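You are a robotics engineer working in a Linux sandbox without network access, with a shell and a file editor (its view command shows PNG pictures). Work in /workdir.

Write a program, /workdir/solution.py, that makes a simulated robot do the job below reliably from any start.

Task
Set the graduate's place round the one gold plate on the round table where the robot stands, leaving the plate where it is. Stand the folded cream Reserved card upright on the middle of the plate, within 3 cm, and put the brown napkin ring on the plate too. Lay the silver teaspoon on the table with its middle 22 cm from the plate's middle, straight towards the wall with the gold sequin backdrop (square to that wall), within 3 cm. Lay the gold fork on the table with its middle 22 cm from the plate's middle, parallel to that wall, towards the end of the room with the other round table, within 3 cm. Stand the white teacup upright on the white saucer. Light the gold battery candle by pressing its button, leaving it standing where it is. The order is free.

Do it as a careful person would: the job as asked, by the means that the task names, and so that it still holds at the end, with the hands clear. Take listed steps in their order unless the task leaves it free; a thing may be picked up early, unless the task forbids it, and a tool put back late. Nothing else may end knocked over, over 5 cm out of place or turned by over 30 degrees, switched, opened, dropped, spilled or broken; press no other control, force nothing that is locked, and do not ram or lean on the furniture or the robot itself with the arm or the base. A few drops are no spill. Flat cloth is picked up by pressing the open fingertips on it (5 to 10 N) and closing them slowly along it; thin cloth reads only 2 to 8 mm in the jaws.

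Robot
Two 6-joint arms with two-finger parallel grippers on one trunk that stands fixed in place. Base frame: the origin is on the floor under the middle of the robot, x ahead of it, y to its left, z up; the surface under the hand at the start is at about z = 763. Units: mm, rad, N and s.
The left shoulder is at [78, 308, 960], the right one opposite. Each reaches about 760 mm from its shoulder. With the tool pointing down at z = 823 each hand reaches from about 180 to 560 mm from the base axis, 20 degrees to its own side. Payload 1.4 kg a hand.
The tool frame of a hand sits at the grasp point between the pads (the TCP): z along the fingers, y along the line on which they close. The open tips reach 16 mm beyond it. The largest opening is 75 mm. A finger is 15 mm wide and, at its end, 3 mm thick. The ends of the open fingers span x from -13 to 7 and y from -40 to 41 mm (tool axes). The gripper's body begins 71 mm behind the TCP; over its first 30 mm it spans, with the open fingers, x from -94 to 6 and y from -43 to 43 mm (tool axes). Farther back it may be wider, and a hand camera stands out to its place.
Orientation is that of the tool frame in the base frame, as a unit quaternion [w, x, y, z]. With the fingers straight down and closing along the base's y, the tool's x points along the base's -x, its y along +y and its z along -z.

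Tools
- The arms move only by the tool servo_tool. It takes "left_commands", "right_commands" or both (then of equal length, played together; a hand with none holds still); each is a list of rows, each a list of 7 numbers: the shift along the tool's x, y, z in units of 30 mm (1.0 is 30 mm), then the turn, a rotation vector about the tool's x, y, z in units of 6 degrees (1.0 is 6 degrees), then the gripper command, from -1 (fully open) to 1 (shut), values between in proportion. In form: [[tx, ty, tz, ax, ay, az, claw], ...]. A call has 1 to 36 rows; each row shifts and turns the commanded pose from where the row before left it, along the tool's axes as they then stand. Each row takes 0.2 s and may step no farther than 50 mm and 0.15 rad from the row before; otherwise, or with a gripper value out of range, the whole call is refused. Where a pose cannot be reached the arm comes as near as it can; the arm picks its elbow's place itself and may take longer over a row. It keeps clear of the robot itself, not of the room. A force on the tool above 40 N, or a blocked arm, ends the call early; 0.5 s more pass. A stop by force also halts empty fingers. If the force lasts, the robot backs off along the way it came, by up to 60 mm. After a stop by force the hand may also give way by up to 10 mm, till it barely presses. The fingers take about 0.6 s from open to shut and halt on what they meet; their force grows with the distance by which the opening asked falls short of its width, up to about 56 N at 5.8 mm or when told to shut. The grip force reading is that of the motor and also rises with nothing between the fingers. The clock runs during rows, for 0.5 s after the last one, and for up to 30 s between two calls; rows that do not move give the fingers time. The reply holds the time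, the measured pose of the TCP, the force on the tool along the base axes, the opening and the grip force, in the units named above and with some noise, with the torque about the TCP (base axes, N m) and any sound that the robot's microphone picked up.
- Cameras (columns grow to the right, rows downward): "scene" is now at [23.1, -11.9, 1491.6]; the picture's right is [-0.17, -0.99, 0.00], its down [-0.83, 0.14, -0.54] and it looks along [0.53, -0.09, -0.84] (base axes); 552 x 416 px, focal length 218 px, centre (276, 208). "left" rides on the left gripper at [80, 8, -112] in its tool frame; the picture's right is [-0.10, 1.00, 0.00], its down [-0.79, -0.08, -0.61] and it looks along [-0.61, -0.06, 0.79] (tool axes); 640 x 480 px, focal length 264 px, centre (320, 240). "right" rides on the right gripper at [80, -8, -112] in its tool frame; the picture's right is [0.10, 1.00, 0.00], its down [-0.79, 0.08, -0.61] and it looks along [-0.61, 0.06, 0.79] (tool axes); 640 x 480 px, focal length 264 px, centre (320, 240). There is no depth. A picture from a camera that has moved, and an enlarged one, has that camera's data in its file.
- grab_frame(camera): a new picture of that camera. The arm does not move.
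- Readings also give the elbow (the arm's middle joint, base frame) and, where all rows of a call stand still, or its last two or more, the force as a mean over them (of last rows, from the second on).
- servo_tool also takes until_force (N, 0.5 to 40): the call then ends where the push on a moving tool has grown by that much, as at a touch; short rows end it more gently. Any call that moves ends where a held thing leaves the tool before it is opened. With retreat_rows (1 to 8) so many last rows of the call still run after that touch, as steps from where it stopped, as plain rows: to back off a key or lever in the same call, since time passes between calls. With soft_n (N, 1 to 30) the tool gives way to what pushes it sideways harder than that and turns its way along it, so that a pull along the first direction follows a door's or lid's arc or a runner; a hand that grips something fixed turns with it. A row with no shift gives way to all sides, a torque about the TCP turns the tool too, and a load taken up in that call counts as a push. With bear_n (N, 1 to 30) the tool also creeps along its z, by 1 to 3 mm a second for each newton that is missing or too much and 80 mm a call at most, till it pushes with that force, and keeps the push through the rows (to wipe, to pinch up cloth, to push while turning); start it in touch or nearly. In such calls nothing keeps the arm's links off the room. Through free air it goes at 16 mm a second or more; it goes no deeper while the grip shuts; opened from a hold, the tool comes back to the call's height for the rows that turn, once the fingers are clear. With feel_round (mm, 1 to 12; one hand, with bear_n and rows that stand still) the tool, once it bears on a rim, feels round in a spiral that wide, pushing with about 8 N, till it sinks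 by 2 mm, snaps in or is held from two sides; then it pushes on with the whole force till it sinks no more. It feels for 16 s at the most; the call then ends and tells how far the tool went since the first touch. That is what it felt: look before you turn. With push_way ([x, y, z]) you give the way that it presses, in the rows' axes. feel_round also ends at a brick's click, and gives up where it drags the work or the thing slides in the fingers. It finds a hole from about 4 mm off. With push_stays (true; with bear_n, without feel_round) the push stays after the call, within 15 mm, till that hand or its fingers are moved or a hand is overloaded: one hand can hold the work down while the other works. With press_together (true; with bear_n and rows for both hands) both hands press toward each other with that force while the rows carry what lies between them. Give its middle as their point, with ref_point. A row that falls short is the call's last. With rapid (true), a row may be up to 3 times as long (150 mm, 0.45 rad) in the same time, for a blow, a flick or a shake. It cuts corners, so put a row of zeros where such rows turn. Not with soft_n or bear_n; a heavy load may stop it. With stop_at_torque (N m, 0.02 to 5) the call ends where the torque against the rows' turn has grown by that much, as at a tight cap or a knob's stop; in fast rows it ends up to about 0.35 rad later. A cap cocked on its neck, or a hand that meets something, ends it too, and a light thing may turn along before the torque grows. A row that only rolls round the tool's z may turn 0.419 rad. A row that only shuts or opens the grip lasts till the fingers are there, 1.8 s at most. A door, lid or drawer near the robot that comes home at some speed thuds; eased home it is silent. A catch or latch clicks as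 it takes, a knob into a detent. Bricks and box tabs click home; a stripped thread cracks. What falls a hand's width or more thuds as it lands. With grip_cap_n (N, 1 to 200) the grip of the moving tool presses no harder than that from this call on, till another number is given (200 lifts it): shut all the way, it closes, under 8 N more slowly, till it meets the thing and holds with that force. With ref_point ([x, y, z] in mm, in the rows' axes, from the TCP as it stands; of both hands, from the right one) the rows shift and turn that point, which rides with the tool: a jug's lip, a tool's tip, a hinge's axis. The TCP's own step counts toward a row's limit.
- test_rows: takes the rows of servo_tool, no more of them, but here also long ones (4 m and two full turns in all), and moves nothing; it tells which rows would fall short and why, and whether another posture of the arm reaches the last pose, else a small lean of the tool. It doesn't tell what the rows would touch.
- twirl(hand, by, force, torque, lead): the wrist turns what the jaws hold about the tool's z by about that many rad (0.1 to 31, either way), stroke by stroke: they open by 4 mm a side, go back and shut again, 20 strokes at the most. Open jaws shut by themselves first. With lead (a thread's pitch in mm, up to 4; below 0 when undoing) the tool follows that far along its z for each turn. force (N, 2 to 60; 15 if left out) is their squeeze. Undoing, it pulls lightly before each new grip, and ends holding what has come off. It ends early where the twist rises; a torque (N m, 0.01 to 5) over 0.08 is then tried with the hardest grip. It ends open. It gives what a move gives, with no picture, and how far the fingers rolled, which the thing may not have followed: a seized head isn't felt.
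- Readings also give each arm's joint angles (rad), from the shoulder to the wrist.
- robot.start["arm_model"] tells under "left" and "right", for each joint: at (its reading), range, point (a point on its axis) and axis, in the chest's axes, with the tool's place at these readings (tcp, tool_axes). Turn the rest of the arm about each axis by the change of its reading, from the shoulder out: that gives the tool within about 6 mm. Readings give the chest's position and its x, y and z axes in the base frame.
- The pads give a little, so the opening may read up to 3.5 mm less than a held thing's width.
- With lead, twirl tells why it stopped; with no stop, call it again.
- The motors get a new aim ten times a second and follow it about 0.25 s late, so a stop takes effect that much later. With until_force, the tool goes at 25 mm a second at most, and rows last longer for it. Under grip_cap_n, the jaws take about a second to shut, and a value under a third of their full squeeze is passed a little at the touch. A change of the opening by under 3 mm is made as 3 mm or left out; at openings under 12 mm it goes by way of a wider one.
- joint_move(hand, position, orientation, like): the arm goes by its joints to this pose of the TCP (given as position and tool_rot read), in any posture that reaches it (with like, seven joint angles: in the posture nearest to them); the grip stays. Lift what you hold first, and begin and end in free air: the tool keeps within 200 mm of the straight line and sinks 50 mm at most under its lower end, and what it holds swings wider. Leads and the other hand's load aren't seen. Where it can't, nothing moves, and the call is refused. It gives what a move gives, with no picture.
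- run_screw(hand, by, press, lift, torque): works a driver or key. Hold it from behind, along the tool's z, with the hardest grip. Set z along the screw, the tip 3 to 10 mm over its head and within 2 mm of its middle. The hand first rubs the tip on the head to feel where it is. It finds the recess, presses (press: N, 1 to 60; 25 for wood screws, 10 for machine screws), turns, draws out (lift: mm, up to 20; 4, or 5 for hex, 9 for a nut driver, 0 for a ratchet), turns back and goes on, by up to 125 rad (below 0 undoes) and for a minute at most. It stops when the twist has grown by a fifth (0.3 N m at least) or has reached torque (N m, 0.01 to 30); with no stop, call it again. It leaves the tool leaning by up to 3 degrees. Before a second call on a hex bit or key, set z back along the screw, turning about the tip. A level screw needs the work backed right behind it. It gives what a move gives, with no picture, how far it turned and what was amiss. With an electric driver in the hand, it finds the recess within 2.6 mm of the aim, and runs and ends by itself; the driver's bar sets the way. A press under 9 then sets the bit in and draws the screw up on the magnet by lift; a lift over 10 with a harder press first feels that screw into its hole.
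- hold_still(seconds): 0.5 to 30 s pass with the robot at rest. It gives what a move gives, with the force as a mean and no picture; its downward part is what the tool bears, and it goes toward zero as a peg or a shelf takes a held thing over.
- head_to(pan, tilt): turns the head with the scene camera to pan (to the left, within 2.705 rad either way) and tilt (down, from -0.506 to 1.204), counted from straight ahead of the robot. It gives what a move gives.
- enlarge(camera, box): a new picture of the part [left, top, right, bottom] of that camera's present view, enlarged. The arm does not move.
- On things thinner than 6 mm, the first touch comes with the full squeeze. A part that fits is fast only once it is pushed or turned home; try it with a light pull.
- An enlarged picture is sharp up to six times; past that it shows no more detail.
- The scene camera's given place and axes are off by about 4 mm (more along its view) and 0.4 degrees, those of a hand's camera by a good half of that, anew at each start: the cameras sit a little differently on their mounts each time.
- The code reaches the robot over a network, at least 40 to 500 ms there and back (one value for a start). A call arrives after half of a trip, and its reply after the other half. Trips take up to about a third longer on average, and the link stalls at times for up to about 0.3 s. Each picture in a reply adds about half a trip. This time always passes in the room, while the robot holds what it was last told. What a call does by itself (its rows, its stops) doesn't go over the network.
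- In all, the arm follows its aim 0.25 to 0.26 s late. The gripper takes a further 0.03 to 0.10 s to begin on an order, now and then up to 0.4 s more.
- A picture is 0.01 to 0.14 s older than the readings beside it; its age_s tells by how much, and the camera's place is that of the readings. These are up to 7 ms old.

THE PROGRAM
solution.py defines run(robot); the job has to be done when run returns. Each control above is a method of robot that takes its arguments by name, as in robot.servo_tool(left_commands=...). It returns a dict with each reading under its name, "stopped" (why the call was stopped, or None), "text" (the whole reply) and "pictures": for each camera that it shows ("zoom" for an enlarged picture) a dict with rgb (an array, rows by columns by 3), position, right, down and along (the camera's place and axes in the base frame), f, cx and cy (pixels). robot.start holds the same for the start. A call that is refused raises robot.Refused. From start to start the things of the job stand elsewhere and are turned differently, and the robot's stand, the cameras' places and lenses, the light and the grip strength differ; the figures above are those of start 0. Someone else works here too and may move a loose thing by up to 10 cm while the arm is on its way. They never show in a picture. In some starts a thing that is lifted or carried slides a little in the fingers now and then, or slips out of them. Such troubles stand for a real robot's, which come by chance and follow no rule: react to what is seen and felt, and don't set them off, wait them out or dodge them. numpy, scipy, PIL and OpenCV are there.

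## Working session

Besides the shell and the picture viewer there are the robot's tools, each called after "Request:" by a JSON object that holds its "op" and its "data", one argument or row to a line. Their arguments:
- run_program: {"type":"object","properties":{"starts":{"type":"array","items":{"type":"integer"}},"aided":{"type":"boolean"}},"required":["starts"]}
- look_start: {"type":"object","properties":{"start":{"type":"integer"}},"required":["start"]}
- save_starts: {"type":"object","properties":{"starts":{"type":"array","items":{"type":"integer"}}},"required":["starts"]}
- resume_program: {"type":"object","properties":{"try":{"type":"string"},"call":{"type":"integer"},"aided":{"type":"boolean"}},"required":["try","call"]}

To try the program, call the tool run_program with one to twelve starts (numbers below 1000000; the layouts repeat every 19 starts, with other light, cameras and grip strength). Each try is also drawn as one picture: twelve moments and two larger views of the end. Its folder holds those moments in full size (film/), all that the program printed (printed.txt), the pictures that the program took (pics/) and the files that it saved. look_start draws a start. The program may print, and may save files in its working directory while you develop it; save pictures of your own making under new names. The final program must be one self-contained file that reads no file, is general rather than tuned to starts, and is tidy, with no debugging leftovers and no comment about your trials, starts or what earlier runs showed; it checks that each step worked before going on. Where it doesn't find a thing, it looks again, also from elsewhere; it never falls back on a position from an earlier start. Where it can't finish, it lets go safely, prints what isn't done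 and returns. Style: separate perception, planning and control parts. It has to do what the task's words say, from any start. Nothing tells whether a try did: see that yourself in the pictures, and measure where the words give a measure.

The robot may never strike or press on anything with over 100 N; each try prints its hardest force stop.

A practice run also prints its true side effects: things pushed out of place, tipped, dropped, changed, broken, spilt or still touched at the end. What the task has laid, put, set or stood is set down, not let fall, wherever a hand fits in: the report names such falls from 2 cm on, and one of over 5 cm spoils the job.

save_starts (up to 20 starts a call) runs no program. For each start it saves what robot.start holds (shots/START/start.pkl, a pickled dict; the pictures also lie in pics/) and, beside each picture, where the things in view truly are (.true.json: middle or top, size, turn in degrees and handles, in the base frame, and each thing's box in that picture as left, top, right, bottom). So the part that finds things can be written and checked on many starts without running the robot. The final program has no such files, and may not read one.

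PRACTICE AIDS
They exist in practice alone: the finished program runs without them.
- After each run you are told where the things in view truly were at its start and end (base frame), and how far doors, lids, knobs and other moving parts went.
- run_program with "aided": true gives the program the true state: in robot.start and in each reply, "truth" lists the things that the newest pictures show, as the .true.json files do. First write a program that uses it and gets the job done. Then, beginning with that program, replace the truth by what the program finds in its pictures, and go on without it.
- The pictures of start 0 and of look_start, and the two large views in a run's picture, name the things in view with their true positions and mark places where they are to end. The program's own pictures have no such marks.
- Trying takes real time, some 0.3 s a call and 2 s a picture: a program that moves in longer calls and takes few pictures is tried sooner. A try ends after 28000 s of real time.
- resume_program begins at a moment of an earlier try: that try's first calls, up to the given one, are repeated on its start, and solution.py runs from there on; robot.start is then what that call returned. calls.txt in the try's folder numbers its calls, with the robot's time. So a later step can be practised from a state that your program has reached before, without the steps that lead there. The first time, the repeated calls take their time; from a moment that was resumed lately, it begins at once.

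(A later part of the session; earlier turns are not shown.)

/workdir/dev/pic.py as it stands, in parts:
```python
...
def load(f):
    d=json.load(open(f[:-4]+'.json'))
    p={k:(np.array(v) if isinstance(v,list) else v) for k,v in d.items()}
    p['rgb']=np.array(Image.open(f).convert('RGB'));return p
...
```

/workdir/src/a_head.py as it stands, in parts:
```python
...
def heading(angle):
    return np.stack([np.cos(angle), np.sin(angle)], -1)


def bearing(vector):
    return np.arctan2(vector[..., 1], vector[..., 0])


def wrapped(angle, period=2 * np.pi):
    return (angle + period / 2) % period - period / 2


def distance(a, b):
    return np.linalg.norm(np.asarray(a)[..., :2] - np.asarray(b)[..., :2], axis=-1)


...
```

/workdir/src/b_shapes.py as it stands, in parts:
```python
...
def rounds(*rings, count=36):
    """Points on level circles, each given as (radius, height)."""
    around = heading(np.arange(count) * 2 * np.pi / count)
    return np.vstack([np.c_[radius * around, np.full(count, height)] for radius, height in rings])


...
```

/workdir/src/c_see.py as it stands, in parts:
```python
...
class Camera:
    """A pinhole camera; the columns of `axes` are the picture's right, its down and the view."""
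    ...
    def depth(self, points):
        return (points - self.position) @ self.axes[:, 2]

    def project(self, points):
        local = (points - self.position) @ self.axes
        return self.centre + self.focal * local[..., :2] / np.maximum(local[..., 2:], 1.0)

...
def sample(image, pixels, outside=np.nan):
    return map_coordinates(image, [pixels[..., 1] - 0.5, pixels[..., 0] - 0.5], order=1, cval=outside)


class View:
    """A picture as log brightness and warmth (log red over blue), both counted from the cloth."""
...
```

```bash
cd /workdir && cat src/c_see.py && cat dev/t_scene.py && cat dev/truth.py dev/pic.py dev/probe_lib.py dev/kin.py
```

```text
# ======================================================================== perception

@dataclass
class Camera:
    """A pinhole camera; the columns of `axes` are the picture's right, its down and the view."""
    position: np.ndarray
    axes: np.ndarray
    focal: float
    centre: np.ndarray

    @staticmethod
    def of(picture):
        axes = np.column_stack([picture['right'], picture['down'], picture['along']])
        return Camera(np.array(picture['position'], float), Rotation.from_matrix(axes).as_matrix(),
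                      picture['f'], np.array([picture['cx'], picture['cy']]))

    def depth(self, points):
        return (points - self.position) @ self.axes[:, 2]

    def project(self, points):
        local = (points - self.position) @ self.axes
        return self.centre + self.focal * local[..., :2] / np.maximum(local[..., 2:], 1.0)

    def rays(self, pixels):
        return ((pixels - self.centre) / self.focal) @ self.axes[:, :2].T + self.axes[:, 2]

    def on_level(self, pixels, z):
        rays = self.rays(pixels)
        return self.position + rays * (z - self.position[2]) / rays[..., 2:]

    def moved(self, error, pivot):
        """The camera turned by error[:3] about the pivot and shifted by error[3:]."""
        rotation = turn(error[:3])
        return Camera(pivot + rotation @ (self.position - pivot) + error[3:], rotation @ self.axes,
                      self.focal, self.centre)


def blurred(image, sigma):
    return cv2.GaussianBlur(image, (0, 0), sigma)


def disc(radius):
    return cv2.getStructuringElement(cv2.MORPH_ELLIPSE, (2 * radius + 1,) * 2)


def silhouette(polygons, size):
    """A mask of the convex hulls of the given sets of pixels."""
    mask = np.zeros(size, np.uint8)
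    for pixels in polygons:
        hull = cv2.convexHull(np.round(np.clip(pixels - 0.5, -2e4, 2e4) * 8).astype(np.int32))
        cv2.fillConvexPoly(mask, hull, 1, shift=3)
    return mask


def sample(image, pixels, outside=np.nan):
    return map_coordinates(image, [pixels[..., 1] - 0.5, pixels[..., 0] - 0.5], order=1, cval=outside)


class View:
    """A picture as log brightness and warmth (log red over blue), both counted from the cloth."""

    def __init__(self, picture):
        self.camera = Camera.of(picture)
        rgb = picture['rgb'].astype(np.float32)
        logs = np.log(blurred(rgb, 0.6) + 4)
        light, warmth = logs.mean(2), logs[..., 0] - logs[..., 2]
        glare = blurred(rgb.max(2), 1.0) > 248
        bright = ~glare & (light > np.percentile(light[~glare], 55))
        values = blurred(warmth, 1.5)[bright]
        cloth = np.percentile(values, 15)
        for _ in range(8):
            alike = abs(values - cloth) < 0.015
            cloth = values[alike].mean()
        self.light = light - np.median(light[bright][alike])
        self.warmth = warmth - cloth
        self.warmth[glare & (self.warmth < max(0.0, -cloth) + 0.05)] = 0
        self.size = light.shape
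        self.hidden = np.zeros(self.size, bool)
        self.tones = {}

    def hide(self, polygons, margin):
        self.hidden |= cv2.dilate(silhouette(polygons, self.size), disc(margin)) > 0

    def tone(self, name, scale):
        """How much each pixel looks like the named material, 0 to 1; scale is in pixels a mm."""
        key = name, round(np.log(scale) * 4)
        if key not in self.tones:
            self.tones[key] = self._tone(name, scale).astype(np.float32)
        return self.tones[key]

    def _tone(self, name, scale):
        light, warmth = self.light, self.warmth
        if name == 'gold':
            return ramp(warmth, 0.05, 0.7)
        if name == 'brass':
            return ramp(warmth, 0.04, 0.4)
        if name == 'cream':
            return ramp(warmth, 0.04, 0.2) * ramp(warmth, 0.7, 0.4) * ramp(light, 0.3, 0.1)
        if name == 'brown':
            return ramp(light, -0.35, -1.05) * ramp(cv2.dilate(warmth, disc(2)), 0.03, 0.2)
        if name == 'china':
            coloured = cv2.dilate(blurred(warmth, 1.0), disc(2))
            return ramp(blurred(warmth, 1.2), 0.008, 0.042) * ramp(coloured, 0.2, 0.12) * ramp(light, -1.0, -0.7)
        if name == 'steel':
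            reach = max(2, round(16 * scale))
            darker = cv2.morphologyEx(np.minimum(light, 0.03), cv2.MORPH_BLACKHAT, disc(reach))
            darker = cv2.morphologyEx(darker, cv2.MORPH_CLOSE, disc(max(1, round(2 * scale))))
            return ramp(darker, 0.1, 0.55) * ramp(warmth, 0.45, 0.25)
        contrast = light - blurred(light, 4 * scale)
        return ramp(contrast, -0.08, 0.08) if name == 'shine' else ramp(contrast, 0.08, -0.08)


def middle_and_scale(camera, thing):
    middle = thing.placed(thing.shape.points).mean(0)
    return middle, camera.focal / max(camera.depth(middle), 30.0)


def match(view, camera, thing, span):
    """The best fit of the thing's outlines among shifts by up to `span` mm, as a scored Thing."""
    middle, scale = middle_and_scale(camera, thing)
    placed = [[thing.placed(part) for part in outline.parts] for outline in thing.shape.outlines]
    points = np.vstack(sum(placed, []))
    if camera.depth(points).min() < 25:
        return thing.at(thing.pose)
    pixels = camera.project(points)
    corners = camera.project(middle + block((-span, span), (-span, span), (0,))) - camera.project(middle)
    reach = np.clip(np.ceil(abs(corners).max(0)), 1, 110).astype(int)
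    pad = int(max(outline.band for outline in thing.shape.outlines) * scale) + 3
    low, high = np.floor(pixels.min(0)).astype(int) - pad, np.ceil(pixels.max(0)).astype(int) + pad
    first, last = np.maximum(low - reach, 0), np.minimum(high + reach, view.size[::-1])
    if (last <= first).any() or (high - low).max() > 1200:
        return thing.at(thing.pose)
    window = np.s_[first[1]:last[1], first[0]:last[0]]
    before, after = first - (low - reach), high + reach - last
    scores = 0
    for outline, parts in zip(thing.shape.outlines, placed):
        inside = silhouette([camera.project(part) - low for part in parts], tuple(high - low)[::-1])
        band = disc(max(2, round(outline.band * scale)))
        inner, outer = inside - cv2.erode(inside, band), cv2.dilate(inside, band) - inside
        template = (inner / max(inner.sum(), 1) - outer / max(outer.sum(), 1)).astype(np.float32)
        patch = np.where(view.hidden[window], 0.25, view.tone(outline.tone, scale)[window]) - 0.25
        patch = np.pad(patch.astype(np.float32), ((before[1], after[1]), (before[0], after[0])))
        scores = scores + cv2.matchTemplate(patch, template, cv2.TM_CCORR) / len(placed)
    _, score, _, best = cv2.minMaxLoc(scores)
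    xy = thing.xy + (camera.on_level(camera.project(middle) + best - reach, middle[2]) - middle)[:2]
    return Thing(thing.kind, np.r_[xy, thing.pose[2]], thing.lift, score)


def best_of(things):
    return max(things, key=lambda thing: thing.score)


def match_near(view, camera, thing, span, twist):
    """Like match, also over turns by up to `twist`."""
    thing = Thing(thing.kind, thing.pose, thing.lift)
    turns = np.linspace(-twist, twist, 2 * int(twist / (3 * DEG)) + 1) if thing.shape.period else [0.0]
    return best_of(match(view, camera, thing.at(thing.pose + [0, 0, angle]), span) for angle in turns)


def match_over(view, camera, kind, lift, places, span, allowed):
    """The best allowed fit at any yaw, within `span` of any of the places."""
    shape = SHAPES[kind]
    yaws = np.arange(0, shape.period, 6 * DEG) if shape.period else [0.0]
    found = [Thing(kind, np.zeros(3), lift)]
    for place in places:
        middle, _ = middle_and_scale(camera, Thing(kind, np.r_[place, 0], lift))
        pixel = camera.project(middle)
        if (pixel > -40).all() and (pixel < np.add(view.size[::-1], 40)).all():
            fits = (match(view, camera, Thing(kind, np.r_[place, yaw], lift), span) for yaw in yaws)
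            found.append(best_of([found[0], *filter(allowed, fits)]))
    leaders = sorted(found, key=lambda thing: -thing.score)[:3]
    finer = (match_near(view, camera, thing, 12, 6 * DEG) for thing in leaders if thing.score > 0)
    return best_of([found[0], *filter(allowed, finer)])


def contour(camera, thing, outline, spacing=4.0):
    """Points on the silhouette, in the thing's frame, with their outward normals in the picture."""
    points, normals, owners, hulls = [], [], [], []
    for part in outline.parts:
        part = part[camera.depth(thing.placed(part)) > 25]
        if len(part) < 3:
            continue
        pixels = camera.project(thing.placed(part))
        order = cv2.convexHull(pixels.astype(np.float32), returnPoints=False)[:, 0]
        following = np.roll(order, -1)
        sides = pixels[following] - pixels[order]
        lengths = np.linalg.norm(sides, axis=1) + 1e-9
        outward = np.c_[sides[:, 1], -sides[:, 0]] / lengths[:, None]
        ends = np.r_[0, np.cumsum(np.minimum(lengths, 400))]
        along = np.interp(np.arange(spacing / 2, ends[-1], spacing), ends, np.arange(len(ends)))
        side, share = along.astype(int), (along % 1)[:, None]
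        points.append(part[order[side]] * (1 - share) + part[following[side]] * share)
        normals.append(outward[side])
        owners.append(np.full(len(side), len(hulls)))
        hulls.append((outward, (outward * pixels[order]).sum(1)))
    if not points:
        return np.zeros((0, 3)), np.zeros((0, 2))
    points, normals, owners = map(np.concatenate, (points, normals, owners))
    beside = camera.project(thing.placed(points)) + 0.7 * normals
    free = np.ones(len(points), bool)
    for index, (outward, offsets) in enumerate(hulls):
        free &= (owners == index) | (beside @ outward.T > offsets).any(1)
    return points[free], normals[free]


def edges(view, camera, thing, reach):
    """Contour points, their normals, the edge pixels found within `reach`, and the share found."""
    steps = np.arange(-reach - 1.5, reach + 1.6, 0.5)
    _, scale = middle_and_scale(camera, thing)
    results, in_sight = [], 0
    for outline in thing.shape.outlines:
        points, normals = contour(camera, thing, outline)
        pixels = camera.project(thing.placed(points))
        lines = pixels[:, None] + steps[:, None] * normals[:, None]
        profile = sample(np.where(view.hidden, np.nan, view.tone(outline.tone, scale)), lines)
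        drop = profile[:, :-6] - profile[:, 6:]
        in_sight += np.isfinite(drop[:, drop.shape[1] // 2]).sum()
        drop, offsets = np.nan_to_num(drop), steps[3:-3]
        peak = (drop * (1 - 0.3 * abs(offsets) / reach)).argmax(1)
        height = drop[np.arange(len(peak)), peak]
        weights = np.maximum(drop - 0.6 * height[:, None], 0) * (abs(offsets - offsets[peak, None]) <= 2)
        offset = weights @ offsets / (weights.sum(1) + 1e-9)
        good = height > 0.25
        results.append((points[good], normals[good], (pixels + offset[:, None] * normals)[good]))
    points, normals, found = map(np.concatenate, zip(*results))
    return points, normals, found, len(points) / max(in_sight, 1)


@dataclass
class Doubt:
    """What is known of a camera's error about a pivot: its mean and covariance."""
    pivot: np.ndarray
    mean: np.ndarray
    covariance: np.ndarray


def fit(view, things, priors, reaches, doubt=None):
    """Fits the things' poses, and the camera's error if in doubt, to the edges in the view.

    Each prior is (pose, spread in mm). Returns the things, the camera's doubt after the fit
    and, for each thing, how many edge points agree with it.
    """
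    doubt = doubt or Doubt(np.zeros(3), np.zeros(6), np.eye(6) * 1e-12)
    root = np.linalg.cholesky(doubt.covariance)
    centres = np.array([pose for pose, _ in priors])
    spreads = np.array([[spread, spread, spread / 50] for _, spread in priors])
    poses = np.array([thing.pose for thing in things])
    state = np.r_[np.zeros(6), ((poses - centres) / spreads).ravel()]

    def unpack(state):
        camera = view.camera.moved(doubt.mean + root @ state[:6], doubt.pivot)
        return camera, [thing.at(pose) for thing, pose in zip(things, centres + state[6:].reshape(-1, 3) * spreads)]

    def misses(state):
        camera, placed = unpack(state)
        return [((camera.project(thing.placed(points)) - pixels) * normals).sum(1)
                for thing, (points, normals, pixels, _) in zip(placed, seen)]

    def residuals(state):
        miss = np.concatenate(misses(state))
        return np.r_[np.sign(miss) * slack * np.sqrt(np.log1p((miss / slack) ** 2)) / (1.5 * slack), state]

    for reach in reaches:
        camera, placed = unpack(state)
        slack = max(0.8, reach / 6)
        seen = [edges(view, camera, thing, reach) for thing in placed]
        seen = [each if each[3] > 0.3 else tuple(part[:0] for part in each[:3]) + (0,) for each in seen]
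        solution = least_squares(residuals, state, max_nfev=12)
        state = solution.x
    covariance = root @ np.linalg.inv(solution.jac.T @ solution.jac)[:6, :6] @ root.T
    agreeing = [int((abs(miss) < 1.5).sum()) for miss in misses(state)]
    return unpack(state)[1], Doubt(doubt.pivot, doubt.mean + root @ state[:6], covariance), agreeing


def sharpened(view, thing):
    """The thing with its pose fitted to the edges in a view from a trusted camera."""
    return fit(view, [thing], [(thing.pose, 15.0)], (5, 3, 2))[0][0]


import sys,pickle,time
exec(''.join(open(f'/workdir/src/{n}.py').read() for n in('a_head','b_shapes','c_see')))
from truth import poses
np.set_printoptions(precision=1,suppress=True,linewidth=200)
places=np.array([[x,y] for x in range(260,900,130) for y in range(-760,500,130)],float)
ok=lambda t:min(distance(t.xy,[60,300]),distance(t.xy,[60,-300]))<780 and t.xy[0]>200
for s in map(int,sys.argv[1:]):
    G=pickle.load(open(f'../runs/008_start{s}/log.pkl','rb'));P=poses(s)
    V=[View(G[k]) for k in'LR'];o=[];t0=time.time();off=0
    for kind in('plate','candle','card','ring','fork','cup','saucer','spoon'):
        c=[match_over(v,v.camera,kind,0,places,70,ok) for v in V];i=int(c[1].score>c[0].score)
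        t=sharpened(V[i],c[i])
        other=max(match_over(v,v.camera,kind,0,places,70,lambda u:ok(u) and distance(u.xy,t.xy)>SHAPES[kind].capsules[0][1]+SHAPES[kind].capsules[0][0]+30).score for v in V)
        if kind=='plate':off=t.xy-P[kind][:2]
        o.append(f'{kind} {t.score:.2f}/{other:.2f} {t.xy-P[kind][:2]-off}'+(f' {wrapped(t.pose[2]-P[kind][2],t.shape.period)/DEG:.0f}' if t.shape.period else ''))
        for v in V:v.hide([v.camera.project(t.placed(p)) for p in t.shape.outlines[0].parts],1)
    print(s,off,' | '.join(o),f'{time.time()-t0:.0f}s')
import json,pickle,glob,numpy as np
def truth(s):
    T={}
    for c in ['scene','left','right']:
        for t in json.load(open(f'/workdir/shots/{s}/pics/000_{c}.true.json'))['things']:
            T.setdefault(t['name'],t)
    return T
def start(s): return pickle.load(open(f'/workdir/shots/{s}/start.pkl','rb'))
if __name__=='__main__':
  for s in range(19):
    T=truth(s); d=start(s)
    print('==',s,d['head pan, tilt'],d['left_position'],d['right_position'],d['chest position'], [round(p['f']) for p in d['pictures'].values()])
    for n in sorted(T):
        t=T[n]; print('   ',n,t.get('centre',t.get('top')),t.get('size'),t.get('yaw'),t.get('tilt'),t.get('handles',''))
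SAUCER={5:(664,-530),10:(667,-445),13:(674,-549),14:(661,-445)}
def poses(s):
    T=truth(s);o={}
    for k,n in(('plate','charger plate'),('candle','battery candle'),('card','table card'),('ring','napkin ring'),('fork','fork'),('spoon','teaspoon'),('cup','teacup'),('saucer','saucer')):
        if k=='saucer' and s in SAUCER: o[k]=np.array([*SAUCER[s],0.]);continue
        if n not in T: continue
        t=T[n];a=np.radians(t['yaw']);c=np.array(t['centre'][:2])
        if k=='cup': c=c-13*np.array([np.cos(a),np.sin(a)])
        o[k]=np.r_[c,a]
    return o
import json,numpy as np,cv2
from PIL import Image
def load(f):
    d=json.load(open(f[:-4]+'.json'))
    p={k:(np.array(v) if isinstance(v,list) else v) for k,v in d.items()}
    p['rgb']=np.array(Image.open(f).convert('RGB'));return p
def proj(p,X):
    d=np.array(X,float)-p['position'];z=d@p['along']
    return np.stack([p['cx']+p['f']*(d@p['right'])/z,p['cy']+p['f']*(d@p['down'])/z],-1)
def ray(p,uv):
    uv=np.array(uv,float)
    return p['along']+((uv[...,:1]-p['cx'])*p['right']+(uv[...,1:]-p['cy'])*p['down'])/p['f']
def onz(p,uv,z):
    r=ray(p,uv);return p['position']+r*((z-p['position'][2])/r[...,2:])
def circ(c,r,z,n=90):
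    a=np.linspace(0,2*np.pi,n);return np.c_[c[0]+r*np.cos(a),c[1]+r*np.sin(a),np.full(n,z)]
def draw(im,uv,col=(255,0,0),s=1):
    cv2.polylines(im,[np.round(((uv+0.0)*s-.5)*16).astype(np.int32)],False,col,1,cv2.LINE_AA,4)
import numpy as np, pickle, time
from scipy.spatial.transform import Rotation as Rot
np.set_printoptions(precision=1,suppress=True,linewidth=200)
def proj(p,X):
    d=np.array(X)-p['position']
    return p['cx']+p['f']*d@p['right']/(d@p['along']), p['cy']+p['f']*d@p['down']/(d@p['along'])
def pose(r,h):
    w,x,y,z=r[h+'_tool_rot']
    return np.array(r[h+'_position'],float),Rot.from_quat([x,y,z,w]).as_matrix()
def tool(yaw,lean=0,leandir=None):
    yaw=np.radians(yaw);lean=np.radians(lean)
    R=Rot.from_euler('z',yaw).as_matrix()@np.diag([-1.,1,-1])
    d=yaw if leandir is None else np.radians(leandir)
    return Rot.from_rotvec(np.array([np.sin(d),-np.cos(d),0])*lean).as_matrix()@R
def rows(p0,R0,p1,R1,claw,step=35,ang=.12):
    rv=Rot.from_matrix(R0.T@R1).as_rotvec()
    n=int(max(1,np.ceil(np.linalg.norm(p1-p0)/step),np.ceil(np.linalg.norm(rv)/ang)))
    out=[];R=R0
    for i in range(n):
        out.append([*(R.T@(p1-p0)/n/30),*(rv/n/np.radians(6)),claw])
        R=R@Rot.from_rotvec(rv/n).as_matrix()
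    return [[float(x) for x in r] for r in out]
import numpy as np
from scipy.spatial.transform import Rotation as Rot
class Kin:
    def __init__(s,start,hand):
        m=start['arm_model'][hand]
        s.idx=[i for i,a in enumerate(m['axis']) if np.linalg.norm(a)>.5]
        C=np.array(start['chest axes']).T; c=np.array(start['chest position'])
        s.at=np.array(m['at'])[s.idx]; s.rng=np.array(m['range'])[s.idx]
        s.pt=np.array(m['point'])[s.idx]@C.T+c
        ax=np.array(m['axis'])[s.idx]@C.T; s.ax=ax/np.linalg.norm(ax,axis=1)[:,None]
        s.tcp=C@np.array(m['tcp'])+c; s.R=Rot.from_matrix(C@np.array(m['tool_axes']).T).as_matrix()
    def chain(s,q):
        R=np.eye(3);t=np.zeros(3);P=[];A=[]
        for i in range(6):
            P.append(R@s.pt[i]+t);A.append(R@s.ax[i])
            Ri=Rot.from_rotvec(s.ax[i]*(q[i]-s.at[i])).as_matrix()
            t=t+R@(s.pt[i]-Ri@s.pt[i]);R=R@Ri
        return R@s.tcp+t,R@s.R,np.array(P),np.array(A)
    def ik(s,p,R,q,it=60):
        q=np.array(q,float)
        for _ in range(it):
            p0,R0,P,A=s.chain(q)
            e=np.r_[p-p0,200*Rot.from_matrix(R@R0.T).as_rotvec()]
            if np.linalg.norm(e)<.05: break
            J=np.r_[np.cross(A,p0-P).T,200*A.T]
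            dq=np.linalg.solve(J.T@J+25*np.eye(6),J.T@e)
            dq*=min(1,.3/np.abs(dq).max())
            q=np.clip(q+dq,s.rng[:,0],s.rng[:,1])
        return q,np.linalg.norm(e)
def tool(yaw,lean=0,leandir=None):
    R=Rot.from_euler('z',yaw).as_matrix()@np.diag([-1.,1,-1])
    d=yaw if leandir is None else leandir
    return Rot.from_rotvec(np.array([np.sin(d),-np.cos(d),0])*lean).as_matrix()@R
if __name__=='__main__':
    from truth import *
    np.set_printoptions(precision=1,suppress=True)
    d=start(0)
    for h in('left','right'):
        k=Kin(d,h)
        for q in([0,0,0,0,np.pi/2,0],[0,0,np.pi/2,np.pi/2,np.pi/2,0],[0,np.pi/2,0,0,np.pi/2,0]):
            p,R,P,A=k.chain(q);print(h,q,p,'\n',R.round(2),'\n',P,'\n',A.round(2))
    k=Kin(d,'right')
    for z in(770,820,870,950,1050):
      for lean in(-15,0,15,30,45,60):
        ok=[r for r in range(100,800,10) if k.ik(np.array([60+r,-300,z]),tool(0,np.radians(lean)),k.at)[1]<1]
        print(z,lean,ok[:1],ok[-1:])
```

View /workdir/start0/pics/000_scene.png

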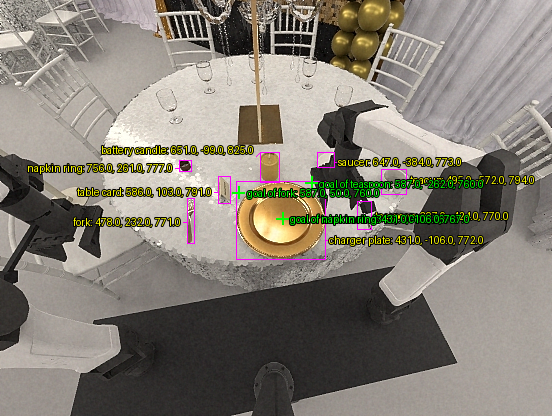

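```bash
cd /workdir && cat solution.py && ls runs runs/008_start2 runs/008_start2/* | head -80 && python3 dev/truth.py | head -60
```

```text
import numpy as np, pickle, time
from scipy.spatial.transform import Rotation as Rot
np.set_printoptions(precision=1,suppress=True,linewidth=200)
def proj(p,X):
    d=np.array(X)-p['position']
    return p['cx']+p['f']*d@p['right']/(d@p['along']), p['cy']+p['f']*d@p['down']/(d@p['along'])
def pose(r,h):
    w,x,y,z=r[h+'_tool_rot']
    return np.array(r[h+'_position'],float),Rot.from_quat([x,y,z,w]).as_matrix()
def tool(yaw,lean=0,leandir=None):
    yaw=np.radians(yaw);lean=np.radians(lean)
    R=Rot.from_euler('z',yaw).as_matrix()@np.diag([-1.,1,-1])
    d=yaw if leandir is None else np.radians(leandir)
    return Rot.from_rotvec(np.array([np.sin(d),-np.cos(d),0])*lean).as_matrix()@R
def rows(p0,R0,p1,R1,claw,step=35,ang=.12):
    rv=Rot.from_matrix(R0.T@R1).as_rotvec()
    n=int(max(1,np.ceil(np.linalg.norm(p1-p0)/step),np.ceil(np.linalg.norm(rv)/ang)))
    out=[];R=R0
    for i in range(n):
        out.append([*(R.T@(p1-p0)/n/30),*(rv/n/np.radians(6)),claw])
        R=R@Rot.from_rotvec(rv/n).as_matrix()
    return [[float(x) for x in r] for r in out]
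def run(robot):
    r=robot.start
    log={}
    cmd={h:pose(r,h) for h in('left','right')}
    def go(h,p,R,claw=-1,step=35,**k):
        nonlocal r
        p0,R0=cmd[h]; p=np.array(p,float)
        r=robot.servo_tool(**{h+'_commands':rows(p0,R0,p,R,claw,step)},**k)
        cmd[h]=(p,R)
    def zoom(p,X):
        uv=np.array([proj(p,x) for x in X]);lo,hi=uv.min(0),uv.max(0);c=(lo+hi)/2
        w=min(276,max(46,(hi-lo)[0]/2,(hi-lo)[1]/2*552/416));h=w*416/552
        c=np.clip(c,[w,h],[552-w,416-h])
        return robot.enlarge(camera='scene',box=[int(round(v)) for v in(c[0]-w,c[1]-h,c[0]+w,c[1]+h)])['pictures']['zoom']
    go('right',[130,-560,1000],tool(-70,10))
    go('left',[150,540,1000],tool(65,10))
    for i,pan in enumerate((0,1.25,2.5,-1.25,-2.5)):
        robot.head_to(pan=pan,tilt=0.0)
        log['room%d'%i]=robot.grab_frame(camera='scene')['pictures']['scene']
    robot.head_to(pan=-0.25,tilt=0.95)
    p=log['base']=robot.grab_frame(camera='scene')['pictures']['scene']
    log['L']=zoom(p,[[x,y,763] for x,y in((200,-250),(900,-250),(900,480),(330,480))])
    log['R']=zoom(p,[[x,y,763] for x,y in((200,0),(900,0),(850,-800),(300,-800))])
    T={t['name']:t for t in robot.start['truth'] if 'centre' in t}
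    for n in('table card','teaspoon','fork','napkin ring','teacup','battery candle'):
        log[n]=zoom(p,[T[n]['centre']])
    P=np.array(T['charger plate']['centre'])
    log['charger plate']=zoom(p,[P+[a,b,0] for a in(-200,290) for b in(-250,250)])
    for h,d,yaw in(('right',[-30,-60],25),('left',[-50,90],-35)):
        go(h,[P[0]+d[0],P[1]+d[1],960],tool(yaw,10))
        log[h]=(r,robot.grab_frame(camera=h)['pictures'][h])
        if h=='right':
            go(h,np.array(T['teaspoon']['centre'])+[-20,0,90],tool(0,15));log['h_spoon']=(r,robot.grab_frame(camera=h)['pictures'][h])
            go(h,np.array(T['teacup']['centre'])+[-70,50,130],tool(-35,35));log['h_cup']=(r,robot.grab_frame(camera=h)['pictures'][h])
            go('right',[130,-560,1000],tool(-70,10))
    go('left',np.array(T['table card']['centre'])+[-50,0,110],tool(0,30));log['h_card']=(r,robot.grab_frame(camera='left')['pictures']['left'])
    pickle.dump(log,open('log.pkl','wb'))
runs/008_start2/calls.txt
runs/008_start2/film.png
runs/008_start2/log.pkl
runs/008_start2/printed.txt
runs/008_start2/solution.py

runs:
002_start0
003_start0
004_start0
005_start0
006_start0
006_start1
006_start6
007_start0
008_start10
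008_start13
008_start14
008_start17
008_start2
008_start3
008_start5
008_start8

runs/008_start2:
calls.txt
film
film.png
log.pkl
pics
printed.txt
solution.py

runs/008_start2/film:
00_0s.png
01_6s.png
02_8s.png
03_10s.png
04_12s.png
05_16s.png
06_18s.png
07_21s.png
08_26s.png
09_32s.png
10_39s.png
11_39s.png

runs/008_start2/pics:
000_left.json
000_left.png
000_right.json
000_right.png
000_scene.json
000_scene.png
005_scene.json
005_scene.png
007_scene.json
007_scene.png
009_scene.json
009_scene.png
011_scene.json
011_scene.png
013_scene.json
013_scene.png
015_scene.json
015_scene.png
016_zoom.json
016_zoom.png
017_zoom.json
017_zoom.png
018_zoom.json
018_zoom.png
019_zoom.json
019_zoom.png
020_zoom.json
020_zoom.png
021_zoom.json
021_zoom.png
022_zoom.json
022_zoom.png
== 0 [-0.171, 1.002] [292.1, 418.3, 978.5] [314.6, -238.2, 981.4] [0.1, -0.1, 960.1] [218, 264, 264]
    battery candle [651.0, -99.0, 825.0] [75.0, 75.0, 124.0] -90.0 0 
    charger [431.0, -106.0, 767.0] [166.0, 166.0] -135.0 None 
    charger plate [431.0, -106.0, 772.0] [332.0, 332.0, 18.0] -135.0 0 
    fork [478.0, 232.0, 771.0] [186.0, 25.0, 16.0] 0.0 0 
    front round table [1025.0, -106.0, 763.0] [1040.0, 1040.0] -135.0 None 
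    gold candle button [632.0, -99.0, 858.0] None None None 
    napkin ring [756.0, 261.0, 777.0] [46.0, 46.0, 28.0] -43.0 0 
    saucer [647.0, -384.0, 773.0] [150.0, 148.0, 20.0] 137.0 0 
    table card [586.0, 103.0, 791.0] [90.0, 45.0, 56.0] 0.0 0 
    teacup [495.0, -572.0, 794.0] [112.0, 86.0, 62.0] 146.0 0 [[452.0, -542.0, 803.0]]
    teaspoon [397.0, -424.0, 770.0] [140.0, 29.0, 14.0] 0.0 0 [[378.0, -424.0, 770.0]]
== 1 [-0.162, 1.157] [303.4, 386.1, 980.6] [340.8, -342.8, 981.4] [0.0, -0.1, 959.9] [213, 264, 264]
    battery candle [580.0, -170.0, 825.0] [75.0, 75.0, 124.0] -90.0 0 
    charger [361.0, -177.0, 767.0] [166.0, 166.0] -135.0 None 
    charger plate [361.0, -177.0, 772.0] [332.0, 332.0, 18.0] -135.0 0 
    fork [496.0, 252.0, 771.0] [186.0, 25.0, 16.0] 0.0 0 
    front round table [955.0, -177.0, 763.0] [1040.0, 1040.0] -135.0 None 
    napkin ring [633.0, 156.0, 777.0] [46.0, 46.0, 28.0] -17.0 0 
    saucer [590.0, -468.0, 773.0] [150.0, 148.0, 20.0] -35.0 0 
    table card [488.0, 45.0, 791.0] [90.0, 45.0, 56.0] 0.0 0 
    teacup [497.0, -646.0, 794.0] [112.0, 86.0, 62.0] -62.0 0 [[522.0, -693.0, 803.0]]
    teaspoon [346.0, -417.0, 770.0] [140.0, 29.0, 14.0] 0.0 0 [[327.0, -417.0, 770.0]]
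== 2 [-0.232, 1.159] [299.1, 405.1, 977.8] [313.3, -237.8, 1029.9] [-0.1, -0.1, 960.0] [214, 264, 264]
    battery candle [615.0, -134.0, 825.0] [75.0, 75.0, 124.0] -90.0 0 
    charger [396.0, -141.0, 767.0] [166.0, 166.0] -135.0 None 
    charger plate [396.0, -141.0, 772.0] [332.0, 332.0, 18.0] -135.0 0 
    fork [496.0, 278.0, 771.0] [186.0, 25.0, 16.0] 0.0 0 
    front round table [990.0, -141.0, 763.0] [1040.0, 1040.0] -135.0 None 
    gold candle button [596.0, -134.0, 858.0] None None None 
    napkin ring [612.0, 185.0, 777.0] [46.0, 46.0, 28.0] 73.0 0 
    saucer [614.0, -409.0, 773.0] [150.0, 148.0, 20.0] -25.0 0 
    table card [523.0, 56.0, 791.0] [90.0, 45.0, 56.0] 0.0 0 
    teacup [456.0, -602.0, 794.0] [112.0, 86.0, 62.0] -116.0 0 [[432.0, -649.0, 803.0]]
    teaspoon [382.0, -382.0, 770.0] [140.0, 29.0, 14.0] 0.0 0 [[362.0, -382.0, 770.0]]
== 3 [-0.246, 0.949] [304.3, 385.4, 980.6] [282.1, -275.1, 981.0] [-0.0, -0.2, 960.1] [277, 264, 264]
    battery candle [580.0, -170.0, 825.0] [75.0, 75.0, 124.0] -90.0 0 
    charger [361.0, -177.0, 767.0] [166.0, 166.0] -135.0 None 
    charger plate [361.0, -177.0, 772.0] [332.0, 332.0, 18.0] -135.0 0 
    fork [532.0, 222.0, 771.0] [186.0, 25.0, 16.0] 0.0 0 
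    front round table [955.0, -177.0, 763.0] [1040.0, 1040.0] -135.0 None 
    gold candle button [561.0, -170.0, 858.0] None None None 
    napkin ring [643.0, 156.0, 777.0] [46.0, 46.0, 28.0] 4.0 0 
    saucer [568.0, -419.0, 773.0] [150.0, 148.0, 20.0] 152.0 0 
    table card [460.0, 53.0, 791.0] [90.0, 45.0, 56.0] 0.0 0 
    teacup [465.0, -593.0, 794.0] [112.0, 86.0, 62.0] 71.0 0 [[482.0, -543.0, 803.0]]
    teaspoon [306.0, -460.0, 770.0] [140.0, 29.0, 14.0] 0.0 0 [[287.0, -460.0, 770.0]]
== 4 [-0.113, 1.093] [289.7, 418.5, 978.4] [337.6, -203.3, 981.3] [-0.0, 0.0, 959.9] [206, 264, 264]
    battery candle [651.0, -99.0, 825.0] [75.0, 75.0, 124.0] -90.0 0 
    charger [431.0, -106.0, 767.0] [166.0, 166.0] -135.0 None 
    charger plate [431.0, -106.0, 772.0] [332.0, 332.0, 18.0] -135.0 0 
    fork [496.0, 276.0, 771.0] [186.0, 25.0, 16.0] 0.0 0 
    front round table [1025.0, -106.0, 763.0] [1040.0, 1040.0] -135.0 None 
    gold candle button [632.0, -99.0, 858.0] None None None 
    napkin ring [663.0, 202.0, 777.0] [46.0, 46.0, 28.0] -163.0 0 
    saucer [666.0, -397.0, 773.0] [150.0, 148.0, 20.0] 146.0 0 
    table card [568.0, 87.0, 791.0] [90.0, 45.0, 56.0] 0.0 0 
    teacup [494.0, -546.0, 794.0] [112.0, 86.0, 62.0] 172.0 0 [[443.0, -538.0, 803.0]]
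    teaspoon [417.0, -346.0, 770.0] [140.0, 29.0, 14.0] 0.0 0 [[398.0, -347.0, 770.0]]
== 5 [-0.354, 1.148] [308.8, 375.4, 979.1] [269.1, -287.9, 980.6] [-0.2, 0.2, 960.0] [207, 264, 264]
```

```bash
cd /workdir && cat dev/sheet.py && python3 dev/sheet.py 3 552 runs/008_start2/pics/{005,007,009,011,013,015}_scene.png && ls runs/008_start2/pics | grep png
```

```text
import sys
from PIL import Image, ImageDraw
def sheet(files,out,cols=3,w=None):
    ims=[Image.open(f).convert('RGB') for f in files]
    w=w or ims[0].width
    ims=[m.resize((w,round(m.height*w/m.width)),Image.LANCZOS) for m in ims]
    h=max(m.height for m in ims)
    W=Image.new('RGB',(w*cols,h*((len(ims)+cols-1)//cols)))
    for i,m in enumerate(ims):
        ImageDraw.Draw(m).text((3,3),'/'.join(files[i].split('/')[-3::2]),fill=(255,0,0))
        W.paste(m,((i%cols)*w,(i//cols)*h))
    W.save(out)
if __name__=='__main__':
    sheet(sys.argv[3:],'/workdir/dev/s.png',int(sys.argv[1]),int(sys.argv[2]))
000_left.png
000_right.png
000_scene.png
005_scene.png
007_scene.png
009_scene.png
011_scene.png
013_scene.png
015_scene.png
016_zoom.png
017_zoom.png
018_zoom.png
019_zoom.png
020_zoom.png
021_zoom.png
022_zoom.png
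023_zoom.png
024_zoom.png
027_right.png
029_right.png
031_right.png
035_left.png
038_left.png
```

View /workdir/dev/s.png

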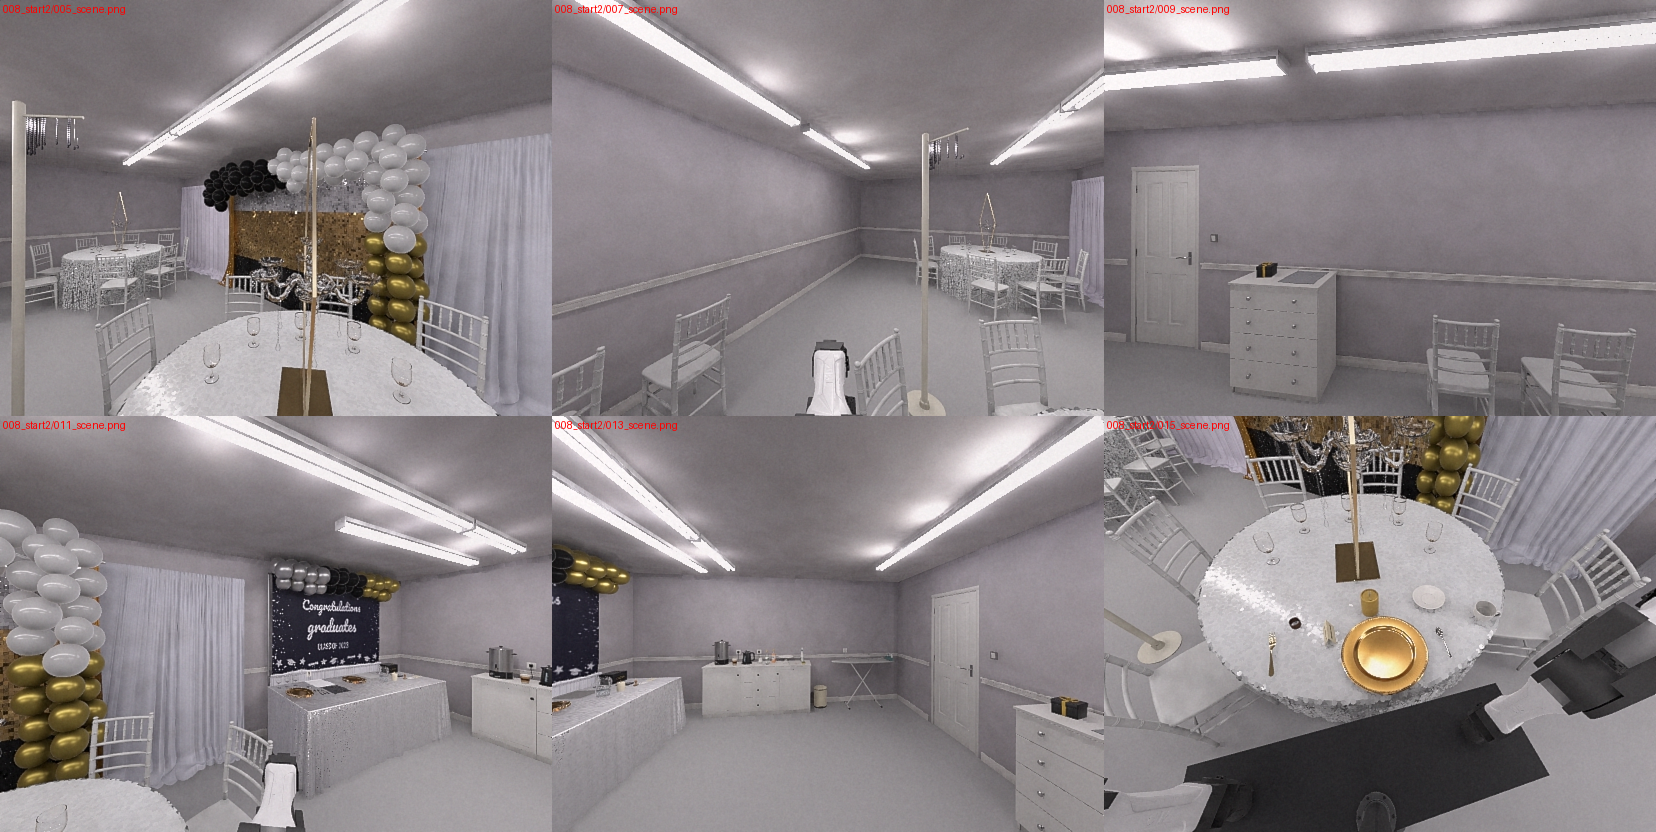

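```bash
cd /workdir && cat > src/d_room.py <<'EOF'
def long_axis(pictures):
    """The direction, modulo a half turn, of the room's longest level lines (lights and rails)."""
    angles, weights = [], []
    for picture in pictures:
        segments = cv2.createLineSegmentDetector().detect(cv2.cvtColor(picture['rgb'], cv2.COLOR_RGB2GRAY))[0]
        if segments is None:
            continue
        rays = Camera.of(picture).rays(segments.reshape(-1, 2, 2) + 0.5)
        rays /= np.linalg.norm(rays, axis=2, keepdims=True)
        normals = np.cross(rays[:, 0], rays[:, 1])
        normals = normals[abs(normals[:, 2]) > 0.3 * np.linalg.norm(normals, axis=1)]
        angles.append(bearing(normals) + np.pi / 2)
        weights.append((normals[:, :2] ** 2).sum(1))
    angles, weights = np.concatenate(angles), np.concatenate(weights)
    misses = wrapped(angles[None] - angles[:, None], np.pi)
    votes = weights * (abs(misses) < 2.5 * DEG)
    best = votes.sum(1).argmax()
    return angles[best] + np.average(misses[best], weights=votes[best])


def backdrop_bearing(views):
    """Where most of the gold at about eye height lies, or None."""
    bearings = []
    for view in views:
        rows, columns = np.nonzero(view.warmth > 0.7)
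        rays = view.camera.rays(np.c_[columns, rows] + 0.5)
        slope = rays[:, 2] / np.linalg.norm(rays[:, :2], axis=1)
        bearings.append(bearing(rays[(slope > -0.25) & (slope < 0)]))
    bearings = np.concatenate(bearings)
    return bearing(heading(bearings).sum(0)) if len(bearings) > 300 else None


def other_table_bearing(views, radius=750.0):
    """Where a distant round top at table height stands out best, or None."""
    around = heading(np.arange(0, 2 * np.pi, 1.0 * DEG))
    places = np.vstack([np.c_[away * around, np.full(len(around), TABLE)] for away in np.arange(2200, 7000, 100)])
    inner, outer = rounds((0.45 * radius, 0), (0.85 * radius, 0), count=16), rounds((1.25 * radius, 0), count=24)
    scores = np.zeros(len(places))
    for view in views:
        inside, outside = (sample(view.light, view.camera.project(places[:, None] + ring)) for ring in (inner, outer))
        contrast = np.percentile(inside, 25, axis=1) - np.percentile(outside, 70, axis=1)
        scores = np.fmax(scores, contrast * (view.camera.depth(places) > 1500))
    return bearing(places[scores.argmax()]) if scores.max() > 0.05 else None


def room_directions(pictures):
    """Bearings square to the backdrop's wall and along it to the other table, or None."""
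    views = [View(picture) for picture in pictures]
    backdrop, other_table = backdrop_bearing(views), other_table_bearing(views)
    if backdrop is None or other_table is None:
        return None
    axis = long_axis(pictures)
    return (backdrop + wrapped(axis + np.pi / 2 - backdrop, np.pi),
            other_table + wrapped(axis - other_table, np.pi))


EOF
cat > dev/t_room.py <<'EOF'
import sys,pickle,time
src=''.join(open(f'/workdir/src/{n}.py').read() for n in('a_head','b_shapes','c_see','d_room'))
src=src.replace("    return bearing(places[scores.argmax()])","    b=places[scores.argmax()];print('   table',b.round(),scores.max().round(2),'next',scores[distance(places,b)>1200].max().round(2),places[distance(places,b)>1200][scores[distance(places,b)>1200].argmax()].round())\n    return bearing(places[scores.argmax()])")
exec(src)
for s in (2,3,5,8,10,13,14,17):
    G=pickle.load(open(f'../runs/008_start{s}/log.pkl','rb'))
    for ids in ((0,1,3),(0,1,2,3,4)):
        t=time.time();P=[G['room%d'%i] for i in ids]
        print(s,ids,np.array(room_directions(P))/DEG,backdrop_bearing([View(p) for p in P])/DEG,round(time.time()-t,1))
EOF
cd dev && python3 t_room.py
```

```text
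   table [4126. 2998.  763.] 0.27 next 0.13 [2720. 2203.  763.]
2 (0, 1, 3) [-44.32381658  45.67618342] -20.218496829547735 0.4
   table [4126. 2998.  763.] 0.27 next 0.13 [2720. 2203.  763.]
2 (0, 1, 2, 3, 4) [-44.39463259  45.60536741] -20.23770572182131 0.6
   table [4311. 2908.  763.] 0.21 next 0.08 [2898. 2610.  763.]
3 (0, 1, 3) [-44.85494443  45.14505557] -20.81146534232543 0.4
   table [4311. 2908.  763.] 0.21 next 0.08 [2898. 2610.  763.]
3 (0, 1, 2, 3, 4) [-44.90401195  45.09598805] -20.844325489501813 0.6
   table [4145. 2796.  763.] 0.33 next 0.07 [ 5802. -3350.   763.]
5 (0, 1, 3) [-45.14394451  44.85605549] -22.637580257338374 0.4
   table [4145. 2796.  763.] 0.33 next 0.07 [ 5802. -3350.   763.]
5 (0, 1, 2, 3, 4) [-45.1609567  44.8390433] -22.79667606312427 0.6
   table [4096. 2868.  763.] 0.35 next 0.12 [2720. 2203.  763.]
8 (0, 1, 3) [-44.70904831  45.29095169] -22.19208480788627 0.4
   table [4096. 2868.  763.] 0.35 next 0.12 [2720. 2203.  763.]
8 (0, 1, 2, 3, 4) [-44.69495564  45.30504436] -22.246513631599406 0.6
   table [4096. 2868.  763.] 0.3 next 0.11 [5671. 1626.  763.]
10 (0, 1, 3) [-45.09458705  44.90541295] -21.240937994264584 0.4
   table [4096. 2868.  763.] 0.3 next 0.11 [5671. 1626.  763.]
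10 (0, 1, 2, 3, 4) [-45.09935597  44.90064403] -21.261574666745016 0.6
   table [4014. 2811.  763.] 0.29 next 0.08 [2566. 2231.  763.]
13 (0, 1, 3) [-45.24404151  44.75595849] -22.398392209158033 0.4
   table [4014. 2811.  763.] 0.29 next 0.13 [-1968. -2264.   763.]
13 (0, 1, 2, 3, 4) [-45.23780371  44.76219629] -22.538517640839387 0.6
   table [4228. 2852.  763.] 0.26 next 0.08 [5699. 1527.  763.]
14 (0, 1, 3) [-45.04783234  44.95216766] -21.095045772555903 0.4
   table [4228. 2852.  763.] 0.26 next 0.11 [-1968. -2264.   763.]
14 (0, 1, 2, 3, 4) [-45.0582927  44.9417073] -21.162406162876803 0.6
   table [4045. 2939.  763.] 0.26 next 0.07 [2720. 2203.  763.]
17 (0, 1, 3) [-44.69860148  45.30139852] -21.43024494976572 0.4
   table [4045. 2939.  763.] 0.26 next 0.08 [-1968. -2264.   763.]
17 (0, 1, 2, 3, 4) [-44.66188381  45.33811619] -21.459580550006844 0.6
```

```bash
cd /workdir && python3 dev/sheet.py 3 600 runs/008_start2/pics/{027_right,029_right,031_right,035_left,038_left,023_zoom}.png
```

```text
(no output)
```

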